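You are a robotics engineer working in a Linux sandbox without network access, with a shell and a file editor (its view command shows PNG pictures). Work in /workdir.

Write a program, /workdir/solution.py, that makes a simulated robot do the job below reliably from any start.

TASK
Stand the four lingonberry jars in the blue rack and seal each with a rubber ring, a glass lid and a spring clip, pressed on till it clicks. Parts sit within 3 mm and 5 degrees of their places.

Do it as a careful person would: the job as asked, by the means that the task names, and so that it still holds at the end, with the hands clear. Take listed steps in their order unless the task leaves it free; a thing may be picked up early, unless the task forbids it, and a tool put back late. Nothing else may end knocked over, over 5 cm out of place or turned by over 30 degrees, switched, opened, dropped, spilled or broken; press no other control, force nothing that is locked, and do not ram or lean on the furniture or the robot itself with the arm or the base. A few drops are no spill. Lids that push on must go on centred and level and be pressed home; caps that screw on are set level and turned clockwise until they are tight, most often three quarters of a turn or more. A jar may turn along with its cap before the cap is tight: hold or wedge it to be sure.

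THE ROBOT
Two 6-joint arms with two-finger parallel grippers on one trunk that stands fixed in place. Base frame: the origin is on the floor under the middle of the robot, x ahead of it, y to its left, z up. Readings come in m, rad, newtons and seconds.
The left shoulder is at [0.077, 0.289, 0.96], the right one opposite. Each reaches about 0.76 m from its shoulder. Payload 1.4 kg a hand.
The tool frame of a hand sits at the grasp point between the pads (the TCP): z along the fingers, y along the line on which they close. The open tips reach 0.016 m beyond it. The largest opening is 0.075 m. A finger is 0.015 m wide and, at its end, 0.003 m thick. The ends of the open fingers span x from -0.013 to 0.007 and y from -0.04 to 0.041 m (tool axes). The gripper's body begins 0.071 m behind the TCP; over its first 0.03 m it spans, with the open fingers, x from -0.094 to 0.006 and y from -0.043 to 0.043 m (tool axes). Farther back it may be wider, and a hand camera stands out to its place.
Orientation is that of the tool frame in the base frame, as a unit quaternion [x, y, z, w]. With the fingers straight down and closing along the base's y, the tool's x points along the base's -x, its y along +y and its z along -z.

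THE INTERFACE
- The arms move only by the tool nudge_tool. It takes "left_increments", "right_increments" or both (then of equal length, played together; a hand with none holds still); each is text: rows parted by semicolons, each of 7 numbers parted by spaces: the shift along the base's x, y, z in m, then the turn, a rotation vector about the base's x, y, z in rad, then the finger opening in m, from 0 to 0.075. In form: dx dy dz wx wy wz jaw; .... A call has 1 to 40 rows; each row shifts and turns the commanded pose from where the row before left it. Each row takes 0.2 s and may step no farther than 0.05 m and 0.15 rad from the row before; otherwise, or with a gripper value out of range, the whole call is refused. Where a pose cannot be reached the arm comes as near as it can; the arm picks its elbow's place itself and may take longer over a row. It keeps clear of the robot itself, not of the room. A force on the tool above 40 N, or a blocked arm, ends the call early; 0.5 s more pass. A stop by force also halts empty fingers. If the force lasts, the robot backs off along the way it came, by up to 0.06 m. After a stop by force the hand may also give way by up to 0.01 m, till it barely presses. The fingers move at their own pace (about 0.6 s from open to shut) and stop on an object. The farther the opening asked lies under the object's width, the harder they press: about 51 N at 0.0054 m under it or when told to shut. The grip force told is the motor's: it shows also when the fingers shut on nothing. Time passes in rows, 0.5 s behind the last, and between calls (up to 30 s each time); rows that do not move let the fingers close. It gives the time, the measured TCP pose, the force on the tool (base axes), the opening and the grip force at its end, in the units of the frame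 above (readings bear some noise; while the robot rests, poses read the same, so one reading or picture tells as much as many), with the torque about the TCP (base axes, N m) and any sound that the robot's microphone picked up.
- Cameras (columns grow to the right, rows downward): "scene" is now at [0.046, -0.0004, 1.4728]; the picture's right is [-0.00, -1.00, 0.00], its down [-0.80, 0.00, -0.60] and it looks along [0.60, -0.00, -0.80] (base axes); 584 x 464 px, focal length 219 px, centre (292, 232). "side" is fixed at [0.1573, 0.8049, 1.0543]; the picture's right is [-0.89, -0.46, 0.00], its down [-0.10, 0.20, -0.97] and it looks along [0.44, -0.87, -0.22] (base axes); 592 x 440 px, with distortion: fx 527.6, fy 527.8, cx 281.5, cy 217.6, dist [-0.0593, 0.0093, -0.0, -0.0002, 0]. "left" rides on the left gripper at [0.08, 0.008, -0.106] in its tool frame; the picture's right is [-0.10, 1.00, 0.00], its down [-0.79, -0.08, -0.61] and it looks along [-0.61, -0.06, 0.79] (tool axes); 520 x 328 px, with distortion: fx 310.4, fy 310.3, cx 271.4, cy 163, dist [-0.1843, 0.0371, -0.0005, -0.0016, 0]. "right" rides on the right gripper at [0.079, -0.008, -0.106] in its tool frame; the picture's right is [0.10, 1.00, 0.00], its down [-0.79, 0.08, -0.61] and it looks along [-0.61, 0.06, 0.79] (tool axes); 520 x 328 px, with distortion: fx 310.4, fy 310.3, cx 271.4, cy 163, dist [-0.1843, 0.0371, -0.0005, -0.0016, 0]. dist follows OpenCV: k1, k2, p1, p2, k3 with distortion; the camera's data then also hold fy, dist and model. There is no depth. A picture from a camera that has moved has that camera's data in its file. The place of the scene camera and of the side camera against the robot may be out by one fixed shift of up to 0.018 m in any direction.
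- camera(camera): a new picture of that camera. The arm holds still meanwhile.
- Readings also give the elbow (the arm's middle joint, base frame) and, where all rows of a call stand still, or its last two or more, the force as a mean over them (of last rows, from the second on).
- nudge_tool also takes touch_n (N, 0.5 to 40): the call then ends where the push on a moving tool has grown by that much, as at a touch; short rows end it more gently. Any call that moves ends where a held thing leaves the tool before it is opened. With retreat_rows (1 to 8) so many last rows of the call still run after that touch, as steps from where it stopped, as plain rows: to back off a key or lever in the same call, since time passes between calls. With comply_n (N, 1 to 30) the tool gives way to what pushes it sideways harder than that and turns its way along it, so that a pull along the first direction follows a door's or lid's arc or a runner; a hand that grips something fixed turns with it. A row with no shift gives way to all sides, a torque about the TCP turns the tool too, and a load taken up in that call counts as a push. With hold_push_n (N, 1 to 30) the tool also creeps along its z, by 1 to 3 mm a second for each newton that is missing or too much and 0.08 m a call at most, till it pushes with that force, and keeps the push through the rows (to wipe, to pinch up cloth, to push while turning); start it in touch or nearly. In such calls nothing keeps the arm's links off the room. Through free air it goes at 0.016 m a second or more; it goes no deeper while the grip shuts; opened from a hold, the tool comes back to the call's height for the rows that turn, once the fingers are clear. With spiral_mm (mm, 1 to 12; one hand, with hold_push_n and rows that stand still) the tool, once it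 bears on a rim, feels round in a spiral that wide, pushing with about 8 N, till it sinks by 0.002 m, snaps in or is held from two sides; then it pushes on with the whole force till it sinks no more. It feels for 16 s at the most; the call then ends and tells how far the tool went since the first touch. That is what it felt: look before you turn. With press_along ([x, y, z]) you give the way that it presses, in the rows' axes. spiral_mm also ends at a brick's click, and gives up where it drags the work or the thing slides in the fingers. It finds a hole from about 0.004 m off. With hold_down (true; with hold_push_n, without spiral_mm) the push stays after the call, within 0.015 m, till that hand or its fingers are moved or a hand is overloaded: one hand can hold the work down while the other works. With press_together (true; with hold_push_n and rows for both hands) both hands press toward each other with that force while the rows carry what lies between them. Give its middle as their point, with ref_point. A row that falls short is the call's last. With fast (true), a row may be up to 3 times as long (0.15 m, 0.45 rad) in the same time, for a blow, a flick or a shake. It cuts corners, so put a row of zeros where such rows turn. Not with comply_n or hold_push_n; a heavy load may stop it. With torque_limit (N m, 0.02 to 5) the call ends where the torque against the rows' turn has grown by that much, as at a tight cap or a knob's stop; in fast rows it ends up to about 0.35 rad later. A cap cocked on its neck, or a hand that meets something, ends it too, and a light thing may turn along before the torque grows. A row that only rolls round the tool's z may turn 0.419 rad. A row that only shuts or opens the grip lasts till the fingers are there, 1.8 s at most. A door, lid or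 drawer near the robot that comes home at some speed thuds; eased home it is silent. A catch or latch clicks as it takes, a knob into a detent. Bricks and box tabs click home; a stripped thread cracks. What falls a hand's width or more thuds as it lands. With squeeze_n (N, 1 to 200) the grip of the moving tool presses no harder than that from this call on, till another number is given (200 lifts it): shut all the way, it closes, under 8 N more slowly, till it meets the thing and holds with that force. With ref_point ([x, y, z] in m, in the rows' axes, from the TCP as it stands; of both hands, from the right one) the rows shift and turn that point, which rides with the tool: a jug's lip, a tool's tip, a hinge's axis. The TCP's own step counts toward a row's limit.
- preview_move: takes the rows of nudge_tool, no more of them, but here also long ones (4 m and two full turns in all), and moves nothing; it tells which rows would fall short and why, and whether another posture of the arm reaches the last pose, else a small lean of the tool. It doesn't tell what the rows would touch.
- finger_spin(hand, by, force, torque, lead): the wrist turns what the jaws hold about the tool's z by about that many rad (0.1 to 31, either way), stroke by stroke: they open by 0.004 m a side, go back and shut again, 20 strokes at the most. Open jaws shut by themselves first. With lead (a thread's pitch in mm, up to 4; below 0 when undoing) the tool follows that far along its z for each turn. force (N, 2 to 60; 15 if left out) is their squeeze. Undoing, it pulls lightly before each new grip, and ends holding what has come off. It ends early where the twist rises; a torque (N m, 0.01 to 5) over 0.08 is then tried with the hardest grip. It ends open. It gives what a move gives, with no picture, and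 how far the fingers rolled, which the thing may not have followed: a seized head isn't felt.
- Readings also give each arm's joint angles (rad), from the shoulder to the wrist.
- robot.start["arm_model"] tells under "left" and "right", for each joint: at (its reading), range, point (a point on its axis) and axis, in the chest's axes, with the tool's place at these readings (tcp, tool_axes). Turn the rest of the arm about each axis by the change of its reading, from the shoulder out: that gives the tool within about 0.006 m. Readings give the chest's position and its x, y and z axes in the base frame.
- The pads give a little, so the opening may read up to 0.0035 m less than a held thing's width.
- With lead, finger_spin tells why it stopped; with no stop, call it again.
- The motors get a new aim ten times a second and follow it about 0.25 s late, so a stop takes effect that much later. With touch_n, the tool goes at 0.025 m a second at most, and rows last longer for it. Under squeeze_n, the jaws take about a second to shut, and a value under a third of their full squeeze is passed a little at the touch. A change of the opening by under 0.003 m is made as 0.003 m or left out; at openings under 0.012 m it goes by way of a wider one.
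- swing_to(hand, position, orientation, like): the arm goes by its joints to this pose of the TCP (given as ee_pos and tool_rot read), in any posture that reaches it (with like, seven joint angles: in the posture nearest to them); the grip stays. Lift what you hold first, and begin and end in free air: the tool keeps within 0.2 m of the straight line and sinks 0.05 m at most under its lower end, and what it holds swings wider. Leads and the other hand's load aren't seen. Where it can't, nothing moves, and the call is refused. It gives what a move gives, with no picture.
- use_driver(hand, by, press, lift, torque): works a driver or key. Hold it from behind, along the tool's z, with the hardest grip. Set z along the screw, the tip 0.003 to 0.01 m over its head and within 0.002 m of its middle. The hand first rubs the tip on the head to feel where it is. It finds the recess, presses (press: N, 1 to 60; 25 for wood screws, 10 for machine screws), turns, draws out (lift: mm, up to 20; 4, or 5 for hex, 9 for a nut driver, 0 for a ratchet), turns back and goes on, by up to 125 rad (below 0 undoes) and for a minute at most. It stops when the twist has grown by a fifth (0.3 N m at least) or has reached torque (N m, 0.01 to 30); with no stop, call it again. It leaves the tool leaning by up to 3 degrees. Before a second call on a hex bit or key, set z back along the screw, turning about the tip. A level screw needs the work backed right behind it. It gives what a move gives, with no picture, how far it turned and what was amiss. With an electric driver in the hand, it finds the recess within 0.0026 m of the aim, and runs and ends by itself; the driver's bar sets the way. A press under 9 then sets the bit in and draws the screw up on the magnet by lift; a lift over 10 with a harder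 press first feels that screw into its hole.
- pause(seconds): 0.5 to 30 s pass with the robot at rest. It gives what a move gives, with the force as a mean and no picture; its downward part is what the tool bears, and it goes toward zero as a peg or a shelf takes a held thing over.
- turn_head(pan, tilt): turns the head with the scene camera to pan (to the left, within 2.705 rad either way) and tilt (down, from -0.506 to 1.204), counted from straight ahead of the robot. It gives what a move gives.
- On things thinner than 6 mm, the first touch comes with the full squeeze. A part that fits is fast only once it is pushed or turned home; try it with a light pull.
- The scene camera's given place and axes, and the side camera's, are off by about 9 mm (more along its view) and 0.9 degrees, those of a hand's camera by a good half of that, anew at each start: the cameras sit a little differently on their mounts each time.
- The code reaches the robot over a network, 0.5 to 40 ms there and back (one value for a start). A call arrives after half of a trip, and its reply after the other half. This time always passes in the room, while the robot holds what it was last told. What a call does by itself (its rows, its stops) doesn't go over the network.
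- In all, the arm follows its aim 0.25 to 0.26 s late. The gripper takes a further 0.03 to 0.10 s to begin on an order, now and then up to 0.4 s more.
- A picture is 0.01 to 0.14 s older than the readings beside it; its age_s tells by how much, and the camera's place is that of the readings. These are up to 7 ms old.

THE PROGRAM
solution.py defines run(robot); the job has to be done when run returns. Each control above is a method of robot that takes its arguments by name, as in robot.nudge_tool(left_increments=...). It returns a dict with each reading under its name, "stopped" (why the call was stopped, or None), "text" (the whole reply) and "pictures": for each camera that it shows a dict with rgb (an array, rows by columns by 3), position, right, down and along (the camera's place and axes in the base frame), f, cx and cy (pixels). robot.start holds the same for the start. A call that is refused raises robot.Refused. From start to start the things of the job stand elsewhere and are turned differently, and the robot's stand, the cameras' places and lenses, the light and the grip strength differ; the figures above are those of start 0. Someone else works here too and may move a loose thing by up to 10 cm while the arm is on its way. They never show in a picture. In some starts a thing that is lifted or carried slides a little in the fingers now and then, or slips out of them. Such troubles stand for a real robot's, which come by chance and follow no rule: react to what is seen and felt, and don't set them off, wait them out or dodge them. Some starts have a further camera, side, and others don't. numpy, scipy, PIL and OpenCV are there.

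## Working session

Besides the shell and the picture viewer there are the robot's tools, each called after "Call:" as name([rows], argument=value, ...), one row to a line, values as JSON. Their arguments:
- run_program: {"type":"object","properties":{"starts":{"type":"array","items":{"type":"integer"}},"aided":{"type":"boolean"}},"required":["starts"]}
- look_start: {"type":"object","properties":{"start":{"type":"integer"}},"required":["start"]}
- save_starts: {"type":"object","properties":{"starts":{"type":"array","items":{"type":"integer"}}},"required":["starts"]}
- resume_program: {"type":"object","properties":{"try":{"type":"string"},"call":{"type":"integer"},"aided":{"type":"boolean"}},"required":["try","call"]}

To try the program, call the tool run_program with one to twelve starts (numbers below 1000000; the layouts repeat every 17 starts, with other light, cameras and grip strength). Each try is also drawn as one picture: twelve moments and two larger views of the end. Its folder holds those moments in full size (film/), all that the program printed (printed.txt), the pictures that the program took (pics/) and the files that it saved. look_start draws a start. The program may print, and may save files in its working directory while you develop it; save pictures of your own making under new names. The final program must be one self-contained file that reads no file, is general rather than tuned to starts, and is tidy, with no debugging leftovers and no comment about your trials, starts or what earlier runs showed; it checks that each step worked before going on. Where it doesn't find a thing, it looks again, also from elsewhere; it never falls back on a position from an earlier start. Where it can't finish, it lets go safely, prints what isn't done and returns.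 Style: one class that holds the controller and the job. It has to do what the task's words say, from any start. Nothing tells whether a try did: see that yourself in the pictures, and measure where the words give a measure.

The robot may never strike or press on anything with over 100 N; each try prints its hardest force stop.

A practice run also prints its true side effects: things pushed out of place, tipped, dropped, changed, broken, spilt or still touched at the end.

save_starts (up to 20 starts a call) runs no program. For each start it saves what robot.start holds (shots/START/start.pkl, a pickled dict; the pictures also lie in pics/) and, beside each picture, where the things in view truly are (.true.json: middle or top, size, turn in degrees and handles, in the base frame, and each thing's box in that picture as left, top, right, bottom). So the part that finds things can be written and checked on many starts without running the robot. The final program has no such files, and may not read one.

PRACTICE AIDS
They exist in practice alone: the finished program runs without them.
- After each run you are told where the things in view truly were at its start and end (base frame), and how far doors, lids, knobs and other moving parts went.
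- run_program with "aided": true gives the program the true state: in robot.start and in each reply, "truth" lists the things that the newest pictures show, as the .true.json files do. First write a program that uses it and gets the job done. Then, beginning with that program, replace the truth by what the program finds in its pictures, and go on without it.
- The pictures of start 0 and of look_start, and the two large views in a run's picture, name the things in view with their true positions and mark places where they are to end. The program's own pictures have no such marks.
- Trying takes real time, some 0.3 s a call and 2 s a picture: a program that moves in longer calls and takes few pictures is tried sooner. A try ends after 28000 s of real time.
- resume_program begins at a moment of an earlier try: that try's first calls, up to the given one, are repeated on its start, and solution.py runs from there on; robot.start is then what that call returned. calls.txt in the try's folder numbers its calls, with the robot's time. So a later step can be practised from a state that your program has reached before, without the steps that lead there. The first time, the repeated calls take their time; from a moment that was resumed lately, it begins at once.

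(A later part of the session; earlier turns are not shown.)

View /workdir/v/a.png

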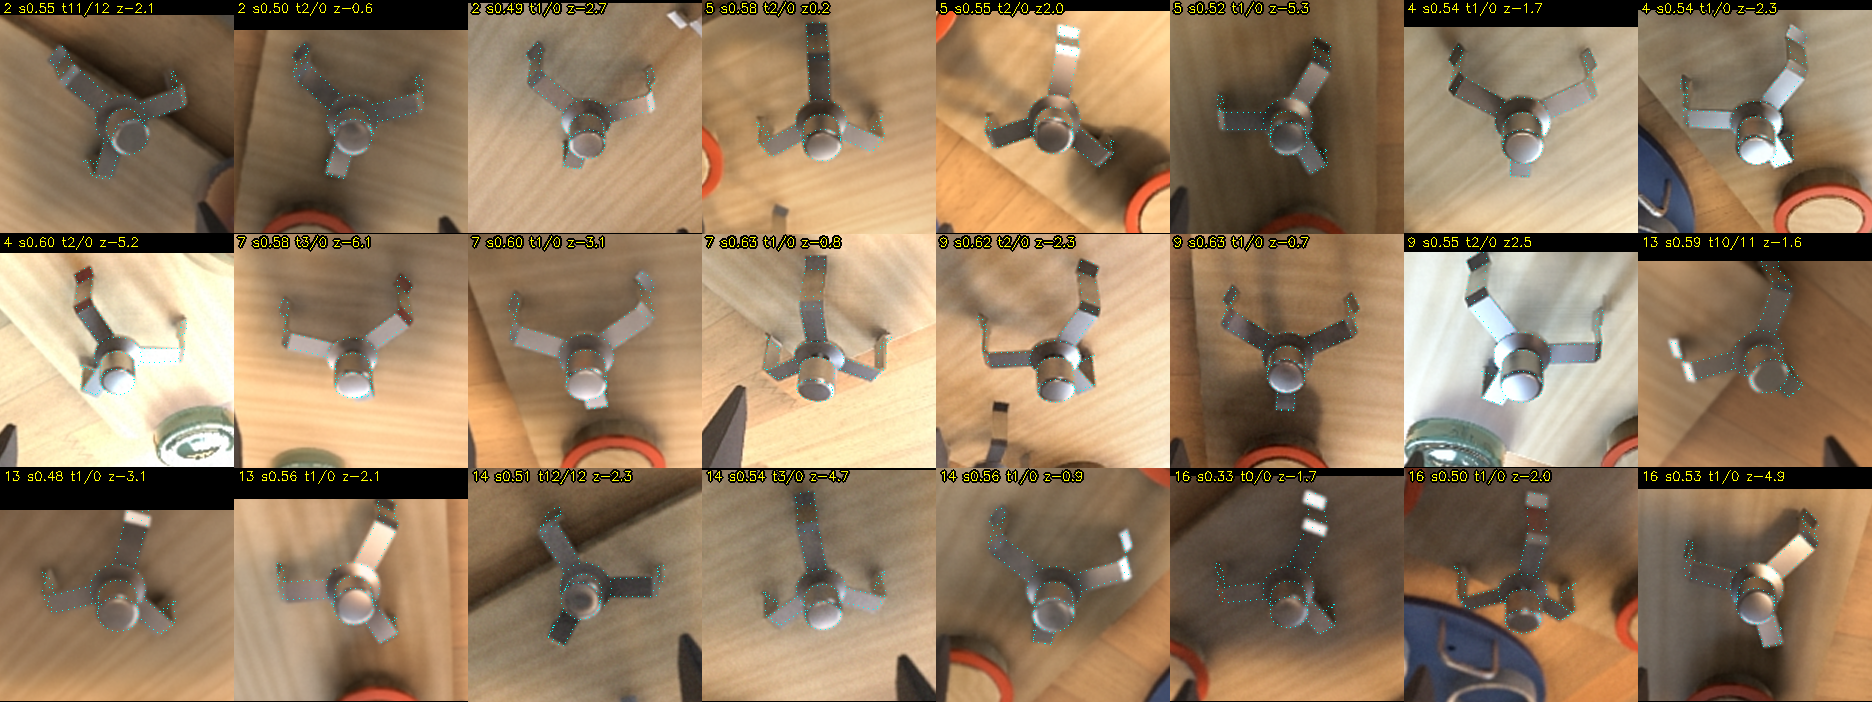

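```bash
cd /workdir && cat src/a_base.py
```

```text
"""Stands four jars in a rack and seals each with a rubber ring, a glass lid and a spring clip."""
from types import SimpleNamespace as Record

import cv2
import numpy as np

X, Y, UP = np.eye(3)
FINGERS_DOWN = np.diag([-1.0, 1.0, -1.0])
DEG = np.pi / 180
MM = 0.001

# The arm: link lengths, joint ranges, and the joints' dead bands in rad.
UPPER_ARM, FOREARM, FOREARM_BEND, WRIST = 0.264, np.hypot(0.245, 0.06), np.arctan2(0.06, 0.245), 0.074
WRIST_TO_TCP = np.array([0.044, 0.0, 0.1663])
JOINT_LOW = np.array([-2.5, -1.53, 0.04, -1.53, 0.04, -2.05])
JOINT_HIGH = np.array([2.5, 2.05, 3.05, 1.53, 3.1, 2.05])
DEAD_BAND = np.array([0.005, 0.016, -0.012, 0.011, 0.009, 0.007])
FADE = (1.7, 1.5, 1.3, 1.15, 1.0, 0.85, 0.7)

# The hand in its tool frame. A finger's outline is (x, thickness, z), round from the back of the pad.
OPEN = 0.075
FINGER = MM * np.array([(-35.9, 0, -30), (-29.2, 0, -20), (-22.4, 0, -10), (-16, 0, 0), (-9.4, 0, 8), (-1.9, 0, 16),
                        (9, 0, 16), (9, 2.7, 16), (9, 4.7, 5), (9, 6.2, -5), (9, 8.8, -15), (9, 13.2, -25),
                        (9, 17.3, -35), (9, 21.4, -45)])
FINGER_ROOT = MM * np.array([(-63, 0, -38), (-94, 0, -50), (-94, 22, -68), (9, 22, -68), (9, 0, -68)])
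PAD = MM * np.array([2.5, 0.0, 9.0])
PALM = MM * np.array([(x, y, -68) for x in (-100, 6) for y in (-64, 64)])
HAND = MM * np.array([(x, y, z) for x in (-94, -60, -27, 6) for y in (-55, -18, 18, 55) for z in (-71, -101)]
                     + [(88 + x, y, -117 + z) for x in (-20, 0, 20) for y in (-22, 0, 22) for z in (-20, 0, 20)]
                     + [(x, 0, -125) for x in (20, 45)])
BASE_FRONT, BASE_TOP = 0.170, 0.890

# Heights in the base frame, and the rack.
TABLE, BOARD, ON_PUCK, PLATE = 0.740, 0.750, 0.766, 0.746
PLATE_RADIUS, WELL_OFFSET, RIM_OUTER, RIM_INNER, RIM_HEIGHT = 0.110, 0.050, 0.0317, 0.0278, 0.014


# ---------------------------------------------------------------- geometry

def turn(vector):
    """The rotation matrix of a rotation vector."""
    return cv2.Rodrigues(np.asarray(vector, float))[0]


def turn_between(first, second):
    """The rotation vector, in base axes, that takes one orientation to another."""
    return cv2.Rodrigues(second @ first.T)[0].ravel()


def from_quaternion(quaternion):
    sine = np.linalg.norm(quaternion[:3])
    return turn(np.asarray(quaternion[:3]) / max(sine, 1e-9) * 2 * np.arctan2(sine, quaternion[3]))


def unit(vectors):
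    return vectors / (np.linalg.norm(vectors, axis=-1, keepdims=True) + 1e-12)


def flat(vector):
    return np.array([vector[0], vector[1], 0.0])


def apart(first, second):
    """The horizontal distance between two points."""
    return np.hypot(first[0] - second[0], first[1] - second[1])


def angle_between(first, second):
    return np.arccos(np.clip(first @ second, -1, 1))


def tilt_to(axis):
    """The smallest rotation that takes the vertical to this axis."""
    return turn(unit(np.cross(UP, axis)) * angle_between(UP, axis))


def circle(count, radius=1.0, height=0.0):
    angles = np.arange(count) * 2 * np.pi / count
    return np.stack([radius * np.cos(angles), radius * np.sin(angles), np.full(count, height)], 1)


def hand_frame(yaw, lean):
    """Fingers down, leaning by `lean` toward the direction `yaw`, with the camera behind them."""
    return turn(UP * yaw) @ turn(-Y * lean) @ FINGERS_DOWN


def solve(residual, x, spread, scale, rounds=2):
    """Robust Gauss-Newton fit of x, which is expected within `spread` of zero."""
    for _ in range(rounds):
        errors = residual(x)
        slopes = np.stack([(residual(x + 0.01 * step) - errors) / 0.01 for step in np.diag(spread)], 1)
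        weights = 1 / (scale ** 2 + errors ** 2)
        normal = slopes.T @ (slopes * weights[:, None]) + np.eye(len(x))
        x = x - spread * np.linalg.solve(normal, slopes.T @ (weights * errors) + x / spread)
    return x


# ---------------------------------------------------------------- kinematics (side: +1 left, -1 right)

def shoulder(side):
    return np.array([0.06, 0.3 * side, 0.96])


def bearing(side, point):
    offset = point - shoulder(side)
    return np.arctan2(offset[1], offset[0])


def chain(side, q):
    """The places of shoulder, elbow, wrist and hand, and the tool's orientation."""
    slope = q[1] + q[2] - np.pi / 2
    pitch = slope + q[3] - np.pi / 2
    swing = turn(UP * -side * q[0])
    links = [(0.02, 0, 0), (UPPER_ARM * np.sin(q[1]), 0, UPPER_ARM * np.cos(q[1])),
             (FOREARM * np.cos(FOREARM_BEND - slope), 0, FOREARM * np.sin(FOREARM_BEND - slope)),
             (-WRIST * np.sin(pitch), 0, -WRIST * np.cos(pitch))]
    frame = swing @ turn(Y * pitch) @ turn(X * side * (q[4] - np.pi / 2)) @ turn(UP * side * q[5]) @ FINGERS_DOWN
    return shoulder(side) + np.cumsum(links, 0) @ swing.T, frame


def forward(side, q):
    places, frame = chain(side, q)
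    return places[3] + frame @ WRIST_TO_TCP, frame


def inverse(side, position, frame):
    """The joint angles for a tool pose, and how much farther the elbow could stretch."""
    hand = position - frame @ WRIST_TO_TCP - shoulder(side)
    swing = np.arctan2(hand[1], hand[0])
    local = turn(UP * -swing) @ frame @ FINGERS_DOWN
    pitch = np.arctan2(local[0, 2], local[2, 2])
    out = np.hypot(hand[0], hand[1]) + WRIST * np.sin(pitch) - 0.02
    high = hand[2] + WRIST * np.cos(pitch)
    span = np.hypot(out, high)
    cosine = (span ** 2 + UPPER_ARM ** 2 - FOREARM ** 2) / (2 * span * UPPER_ARM)
    upper = np.arctan2(high, out) + np.arccos(np.clip(cosine, -1, 1))
    slope = FOREARM_BEND - np.arctan2(high - UPPER_ARM * np.sin(upper), out - UPPER_ARM * np.cos(upper))
    q = [-side * swing, np.pi / 2 - upper, slope + upper, np.pi / 2 + pitch - slope,
         np.pi / 2 - side * np.arcsin(np.clip(local[1, 2], -1, 1)), side * np.arctan2(local[1, 0], local[1, 1])]
    return np.array(q), UPPER_ARM + FOREARM - span


def weight_torques(side, q):
    """Roughly what each joint bears of the arm's own weight, in units of 10 N m."""
    places, frame = chain(side, q)
    swing = turn(UP * -side * q[0])
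    pitch = q[1] + q[2] + q[3] - np.pi
    axes = np.array([UP, swing[:, 1], swing[:, 1], swing[:, 1], side * swing @ turn(Y * pitch)[:, 0], -side * frame[:, 2]])
    centres = np.array([places[:2].mean(0), places[1:3].mean(0), places[3], places[3] + 0.06 * frame[:, 2]])
    borne = np.array([1.3, 1.0, 0.45, 0.9]) * (np.arange(6)[:, None] <= np.array([1, 2, 3, 5]))
    levers = borne @ centres - borne.sum(1)[:, None] * places[[0, 0, 1, 2, 3, 3]]
    return 0.981 * (levers[:, 0] * axes[:, 1] - levers[:, 1] * axes[:, 0])


def joint_errors(side, q, flaws):
    """How far the links lie from the motors' readings. flaws: six offsets, six compliances, the base's shift."""
    return flaws[:6] + flaws[6:12] * weight_torques(side, q)


def true_pose(side, q, flaws):
    position, frame = forward(side, q + joint_errors(side, q, flaws))
    return position + flaws[12:], frame


def dither(side, q):
    """A joint step that breaks every joint's friction while the TCP nearly stays where it is."""
    here = forward(side, q)[0]
    moves = np.array([forward(side, q + step)[0] - here for step in 1e-4 * np.eye(6)])
    step = DEAD_BAND.copy()
    step[1] += 0.035 * max(apart(here, shoulder(side)) - 0.3, 0)
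    step[4] *= -np.sign(moves[0] @ moves[4])
    step[3] *= -np.sign(moves[3] @ (step[1:3] @ moves[1:3]))
    return step


# ---------------------------------------------------------------- pictures

def make_view(picture):
    return Record(rgb=np.asarray(picture["rgb"], np.float32), origin=np.array(picture["position"], float),
                  axes=np.array([picture["right"], picture["down"], picture["along"]], float).T,
                  focal=np.array([picture["f"], picture.get("fy", picture["f"])]),
                  centre=np.array([picture["cx"], picture["cy"]], float),
                  lens=np.array(picture.get("dist", np.zeros(5)), float),
                  hidden=np.zeros(np.shape(picture["rgb"])[:2], np.uint8))


def changed(record, **fields):
    return Record(**{**vars(record), **fields})


def project(view, points):
    local = (points - view.origin) @ view.axes
    x, y = np.moveaxis(local[..., :2] / np.maximum(local[..., 2:], 0.01), -1, 0)
    k1, k2, p1, p2, k3 = view.lens
    r2 = np.minimum(x * x + y * y, 2.5)
    radial = 1 + r2 * (k1 + r2 * (k2 + r2 * k3))
    bent = [x * radial + 2 * p1 * x * y + p2 * (r2 + 2 * x * x), y * radial + p1 * (r2 + 2 * y * y) + 2 * p2 * x * y]
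    return np.stack(bent, -1) * view.focal + view.centre


def on_level(view, pixels, height):
    """Where the rays through these pixels meet a horizontal plane."""
    pixels = np.asarray(pixels, float)
    plain = cv2.undistortPointsIter(((pixels - view.centre) / view.focal).reshape(-1, 1, 2), np.eye(3), view.lens,
                                    None, None, (cv2.TERM_CRITERIA_COUNT, 20, 0)).reshape(pixels.shape)
    rays = np.concatenate([plain, np.ones_like(plain[..., :1])], -1) @ view.axes.T
    return view.origin + rays * (height - view.origin[2]) / np.minimum(rays[..., 2:], -0.01)


def sample(image, pixels):
    grid = np.clip(pixels, -9, 9999).reshape(-1, pixels.shape[-2], 2).astype(np.float32)
    values = cv2.remap(image, grid, None, cv2.INTER_LINEAR, borderMode=cv2.BORDER_REPLICATE)
    return values.reshape(pixels.shape[:-1] + image.shape[2:])


def in_sight(view, pixels):
    rows, columns = view.hidden.shape
    inside = (pixels.min(-1) > 3) & (pixels[..., 0] < columns - 4) & (pixels[..., 1] < rows - 4)
    return inside & (sample(view.hidden, pixels) == 0)


def paint(mask, view, points):
    """Fills the outline of a convex body."""
    pixels = np.clip(project(view, points), -4000, 4000).round().astype(np.int32)
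    cv2.fillConvexPoly(mask, cv2.convexHull(pixels), 255)


def find_edges(view, pixels, normals, reach, tone):
    """Looks along each normal for the place where `tone` falls most (without one: where the colour changes most).
    Gives how far along it lies, and how strong it is."""
    steps = np.arange(-reach - 4, reach + 4.1, 0.5)
    across = normals[:, ::-1] * (-1, 1)
    lines = pixels[:, None] + normals[:, None] * steps[:, None]
    colours = sum(sample(view.rgb, lines + across[:, None] * shift) for shift in (-1, 0, 1)) / 3
    if tone is None:
        levels = np.log(colours + 15)
        falls = np.linalg.norm(levels[:, 5:-11] - levels[:, 11:-5], axis=2)
    else:
        levels = tone(colours)
        falls = levels[:, 4:-12] - levels[:, 12:-4]
    each = np.arange(len(pixels))
    best = np.argmax(falls * (1 - 0.3 * (steps[8:-8] / reach) ** 2), 1)
    near = best[:, None] + np.arange(4, 13)
    change = unit(colours[each, best + 4] - colours[each, best + 12])
    slopes = np.einsum("ntc,nc->nt", colours[each[:, None], near - 1] - colours[each[:, None], near + 1], change)
    weights = np.maximum(slopes - 0.5 * slopes.max(1, keepdims=True), 0) + 1e-9
    offsets = (weights * steps[near]).sum(1) / weights.sum(1)
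    return offsets, falls[each, best] * in_sight(view, pixels + normals * offsets[:, None])


def trace(view, outline, position, frame, reach):
    """Finds a body's edges near where they should be. `outline(eye)` gives, in the body's own frame, curves as
    (points, tangents, tone, least strength); a curve runs anticlockwise round its inside as the eye sees it."""
    found = []
    for points, tangents, tone, least in outline((view.origin - position) @ frame):
        pixels = project(view, position + points @ frame.T)
        along = unit(project(view, position + (points + 1e-4 * unit(tangents)) @ frame.T) - pixels)
        normals = along[:, ::-1] * (-1, 1)
        seen = in_sight(view, pixels) if len(points) else np.zeros(0, bool)
        if seen.any():
            offsets, strength = find_edges(view, pixels[seen], normals[seen], reach, tone)
            found.append((points[seen], pixels[seen] + normals[seen] * offsets[:, None], normals[seen], offsets,
                          strength > least))
    if not found:
        return Record(points=np.zeros((0, 3)), pixels=np.zeros((0, 2)), normals=np.zeros((0, 2)), seen=0, hits=0)
    points, pixels, normals, offsets, good = (np.concatenate(column) for column in zip(*found))
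    return Record(points=points[good], pixels=pixels[good], normals=normals[good], seen=len(good),
                  hits=np.sum(good & (np.abs(offsets) < 1.2)))


def align(views, outline, position, frame, spread, reaches):
    """Moves a body from a guessed pose till its outline lies on the edges in the pictures. `spread` is how far it may
    be expected to shift and turn. Gives the pose, the count of outline points in sight, and the share that fit."""
    x = np.zeros(6)
    for reach in reaches:
        traces = [trace(view, outline, position + x[:3], turn(x[3:]) @ frame, reach) for view in views]

        def residual(x):
            moved = turn(x[3:]) @ frame
            return np.concatenate([((project(view, position + x[:3] + edges.points @ moved.T) - edges.pixels)
                                    * edges.normals).sum(1) for view, edges in zip(views, traces)])

        x = solve(residual, x, np.asarray(spread, float), max(reach / 4, 0.6))
    position, frame = position + x[:3], turn(x[3:]) @ frame
    traces = [trace(view, outline, position, frame, 2) for view in views]
    seen = sum(edges.seen for edges in traces)
    return Record(position=position, frame=frame, seen=seen, fit=sum(edges.hits for edges in traces) / max(seen, 1))


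def blobs(mask, least):
    """The pixels of each patch in a mask that has at least this area, largest first."""
    count, labels, stats, _ = cv2.connectedComponentsWithStats(mask.astype(np.uint8))
    order = [i for i in np.argsort(-stats[:, 4]) if i and stats[i, 4] >= least]
    return [np.argwhere(labels == i)[:, ::-1] for i in order]


def darkness(colours):
    return -np.log(colours.max(-1) + 15)


def blueness(colours):
    return np.log((colours[..., 2] + 12) / (colours[..., 0] + 12))


# ---------------------------------------------------------------- outlines

def finger_outline(opening):
    pieces = [(a + (b - a) * share, b - a) for a, b in zip(FINGER, FINGER[1:]) for share in (0.15, 0.38, 0.62, 0.85)]
    points, tangents = (np.array(column) for column in zip(*pieces))
    curves = [((points + Y * opening / 2) * (1, side, 1), -side * tangents * (1, side, 1), darkness, 0.3)
              for side in (-1, 1)]
    return lambda eye: curves


def finger_points(opening):
    return [(np.vstack([FINGER, FINGER_ROOT]) + Y * opening / 2) * (1, side, 1) for side in (-1, 1)]


def well_places():
    return [WELL_OFFSET * np.array([x, y, 0.0]) for x in (-1, 1) for y in (-1, 1)]


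def plate_outline(eye):
    round_ = circle(90)
    far = (PLATE_RADIUS * round_ - eye)[:, :2] * round_[:, :2] @ (1, 1) > 0
    return [(PLATE_RADIUS * round_ + UP * np.where(far, 0, TABLE - PLATE)[:, None], np.cross(UP, round_), blueness, 0.25)]


def rack_outline(eye):
    """The plate's far edge and both sides of each rim, from the middle of the plate's top."""
    round_ = circle(90)
    round_ = round_[(PLATE_RADIUS * round_ - eye)[:, :2] * round_[:, :2] @ (1, 1) > 0]
    curves = [(PLATE_RADIUS * round_, np.cross(UP, round_), blueness, 0.25)]
    round_ = circle(36)
    for radius, sense in ((RIM_OUTER, -1), (RIM_INNER, 1)):
        points = np.vstack([well + radius * round_ for well in well_places()])
        outward = np.tile(round_, (4, 1))
        raised = sense * ((points - eye) * outward).sum(1) < 0
        curves.append((points + UP * RIM_HEIGHT * raised[:, None], sense * np.cross(UP, outward), blueness, 0.25))
    return curves


def cylinder(radius, bottom, top, count=12):
    return np.vstack([circle(count, radius, bottom), circle(count, radius, top)])


# Each part's bulk in its own frame, whose origin is the middle of its underside.
BODY = {"jar": cylinder(0.029, 0, 0.073), "ring": cylinder(0.029, 0, 0.004), "lid": cylinder(0.028, 0, 0.013),
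        "clip": cylinder(0.036, 0, 0.045)}


def drum(eye, radius, bottom, top, creases=False, spacing=0.004):
    """Points and tangents on an upright cylinder's silhouette, and on its near rims if `creases`."""
    round_ = circle(int(2 * np.pi * radius / spacing) + 8)
    side_seen = round_ @ eye > radius
    points, tangents, outward = [], [], []
    for height, sense in ((bottom, -1), (top, 1)):
        end_seen = sense * (eye[2] - height) > 0
        keep = (side_seen | end_seen) if creases else (side_seen != end_seen)
        points.append(radius * round_[keep] + UP * height)
        tangents.append(np.cross(UP, round_[keep]))
        outward.append(round_[keep] if end_seen else np.tile(UP * sense, (keep.sum(), 1)))
    if np.hypot(*eye[:2]) > 1.5 * radius:
        heights = np.arange(bottom + spacing / 2, top, spacing)[:, None]
        for sense in (-1, 1):
            out = turn(UP * sense * np.arccos(radius / np.hypot(*eye[:2]))) @ unit(flat(eye))
            points.append(radius * out + UP * heights)
            tangents.append(UP + 0 * heights)
            outward.append(out + 0 * heights)
    points, tangents, outward = np.vstack(points), np.vstack(tangents), np.vstack(outward)
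    return points, tangents * np.sign((np.cross(tangents, outward) * (points - eye)).sum(1))[:, None]


def crossing(eye, points, height):
    """Where the line from each point to the eye passes this height; far away if it doesn't."""
    share = (height - points[:, 2:]) / (eye[2] - points[:, 2:] + 1e-9)
    return np.where((share > 1e-3) & (share < 1), points + (eye - points) * share, 9.0)


def unless_behind(eye, curve, *drums):
    """The part of a curve that no drum (radius, bottom, top) hides."""
    points, tangents = curve
    seen = np.ones(len(points), bool)
    for radius, bottom, top in drums:
        for height in np.linspace(bottom, top, int((top - bottom) / 0.005) + 2):
            seen &= np.linalg.norm(crossing(eye, points, height)[:, :2], axis=1) > radius - 0.0002
    return points[seen], tangents[seen]


def hoop(eye, radius, height, spacing=0.004):
    round_ = circle(int(2 * np.pi * radius / spacing) + 8)
    return radius * round_ + UP * height, np.cross(UP, round_) * np.sign(eye[2] - height)


def redness(colours):
    return np.log((colours[..., 0] + 12) / (colours[..., 1] + 12))


def greenness(colours):
    return -redness(colours)


S = dict(jar=MM * np.array([24.0, 4.0, 58.0, 18.0, 68.0, 29.0, 58.0, 64.5, 26.5, 22.0, 73.0]),
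         lid=MM * np.array([28.0, 12.5, 28.0]),
         ring=MM * np.array([29.0, 22.5]),
         clip=MM * np.array([4.0, 11.0, 25.0, 29.0, 24.0, 31.5, 21.0, 31.0, 4.0, 34.6, 11.0, 26.0, 7.5, 32.0, 44.0]))


def jar_outline(eye):
    g = S["jar"]
    fruit, heap = (g[0], g[1], g[2]), (g[3], g[2], g[4])
    curves = [(*unless_behind(eye, drum(eye, *fruit), heap), redness, 0.06),
              (*unless_behind(eye, drum(eye, *heap, creases=True), fruit), redness, 0.06),
              (*unless_behind(eye, drum(eye, g[5], g[6], g[7]), fruit, heap), None, 0.05),
              (*unless_behind(eye, drum(eye, g[8], 0, g[6]), (g[5], g[6], g[7])), None, 0.05)]
    return curves


def lid_outline(eye):
    g = S["lid"]
    return [(*hoop(eye, g[0], g[1], 0.003), greenness, 0.05),
            (*unless_behind(eye, drum(eye, g[2], 0, 0.001), (g[2], 0.002, g[1])), None, 0.05)]


def ring_outline(eye):
    g = S["ring"]
    inner, tangents = hoop(eye, g[1], 0.003)
    return [(*drum(eye, g[0], 0, 0.003, spacing=0.003), redness, 0.08), (inner, -tangents, redness, 0.08)]


def clip_outline(eye):
    g = S["clip"]
    profile = np.array([(g[1], 0, g[2]), (g[3], 0, g[4]), (g[5], 0, g[6]), (g[7], 0, g[8]), (g[9], 0, 0)])
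    strip = [(a + (b - a) * share + Y * g[0] * side, b - a) for a, b, count in zip(profile, profile[1:], (7, 1, 3, 2))
             for share in (np.arange(count) + 0.5) / count for side in (-1, 1)]
    strip += [(profile[i] + Y * g[0] * share, Y) for i in (1, 2, 3, 4) for share in (-0.4, 0.4)]
    points, tangents = (np.array(column) for column in zip(*strip))
    turns = [turn(UP * i * 2 * np.pi / 3) for i in range(3)]
    points, tangents = np.vstack([points @ each.T for each in turns]), np.vstack([tangents @ each.T for each in turns])
    covered = np.zeros(len(points), bool)
    for each in turns:
        over = crossing(eye, points, g[4]) @ each
        covered |= (over[:, 0] > 0) & (over[:, 0] < g[5]) & (np.abs(over[:, 1]) < g[0]) & (points[:, 2] < g[6])
    knob, hub = (g[12], g[13], g[14]), (g[10], g[11], g[11] + 0.001)
    return [(*unless_behind(eye, (points[~covered], tangents[~covered]), knob, hub), None, 0.04),
            (*unless_behind(eye, hoop(eye, *hub[:2]), knob), None, 0.04),
            (*drum(eye, *knob, creases=True, spacing=0.003), None, 0.04)]


OUTLINE = {"jar": jar_outline, "ring": ring_outline, "lid": lid_outline, "clip": clip_outline}
```

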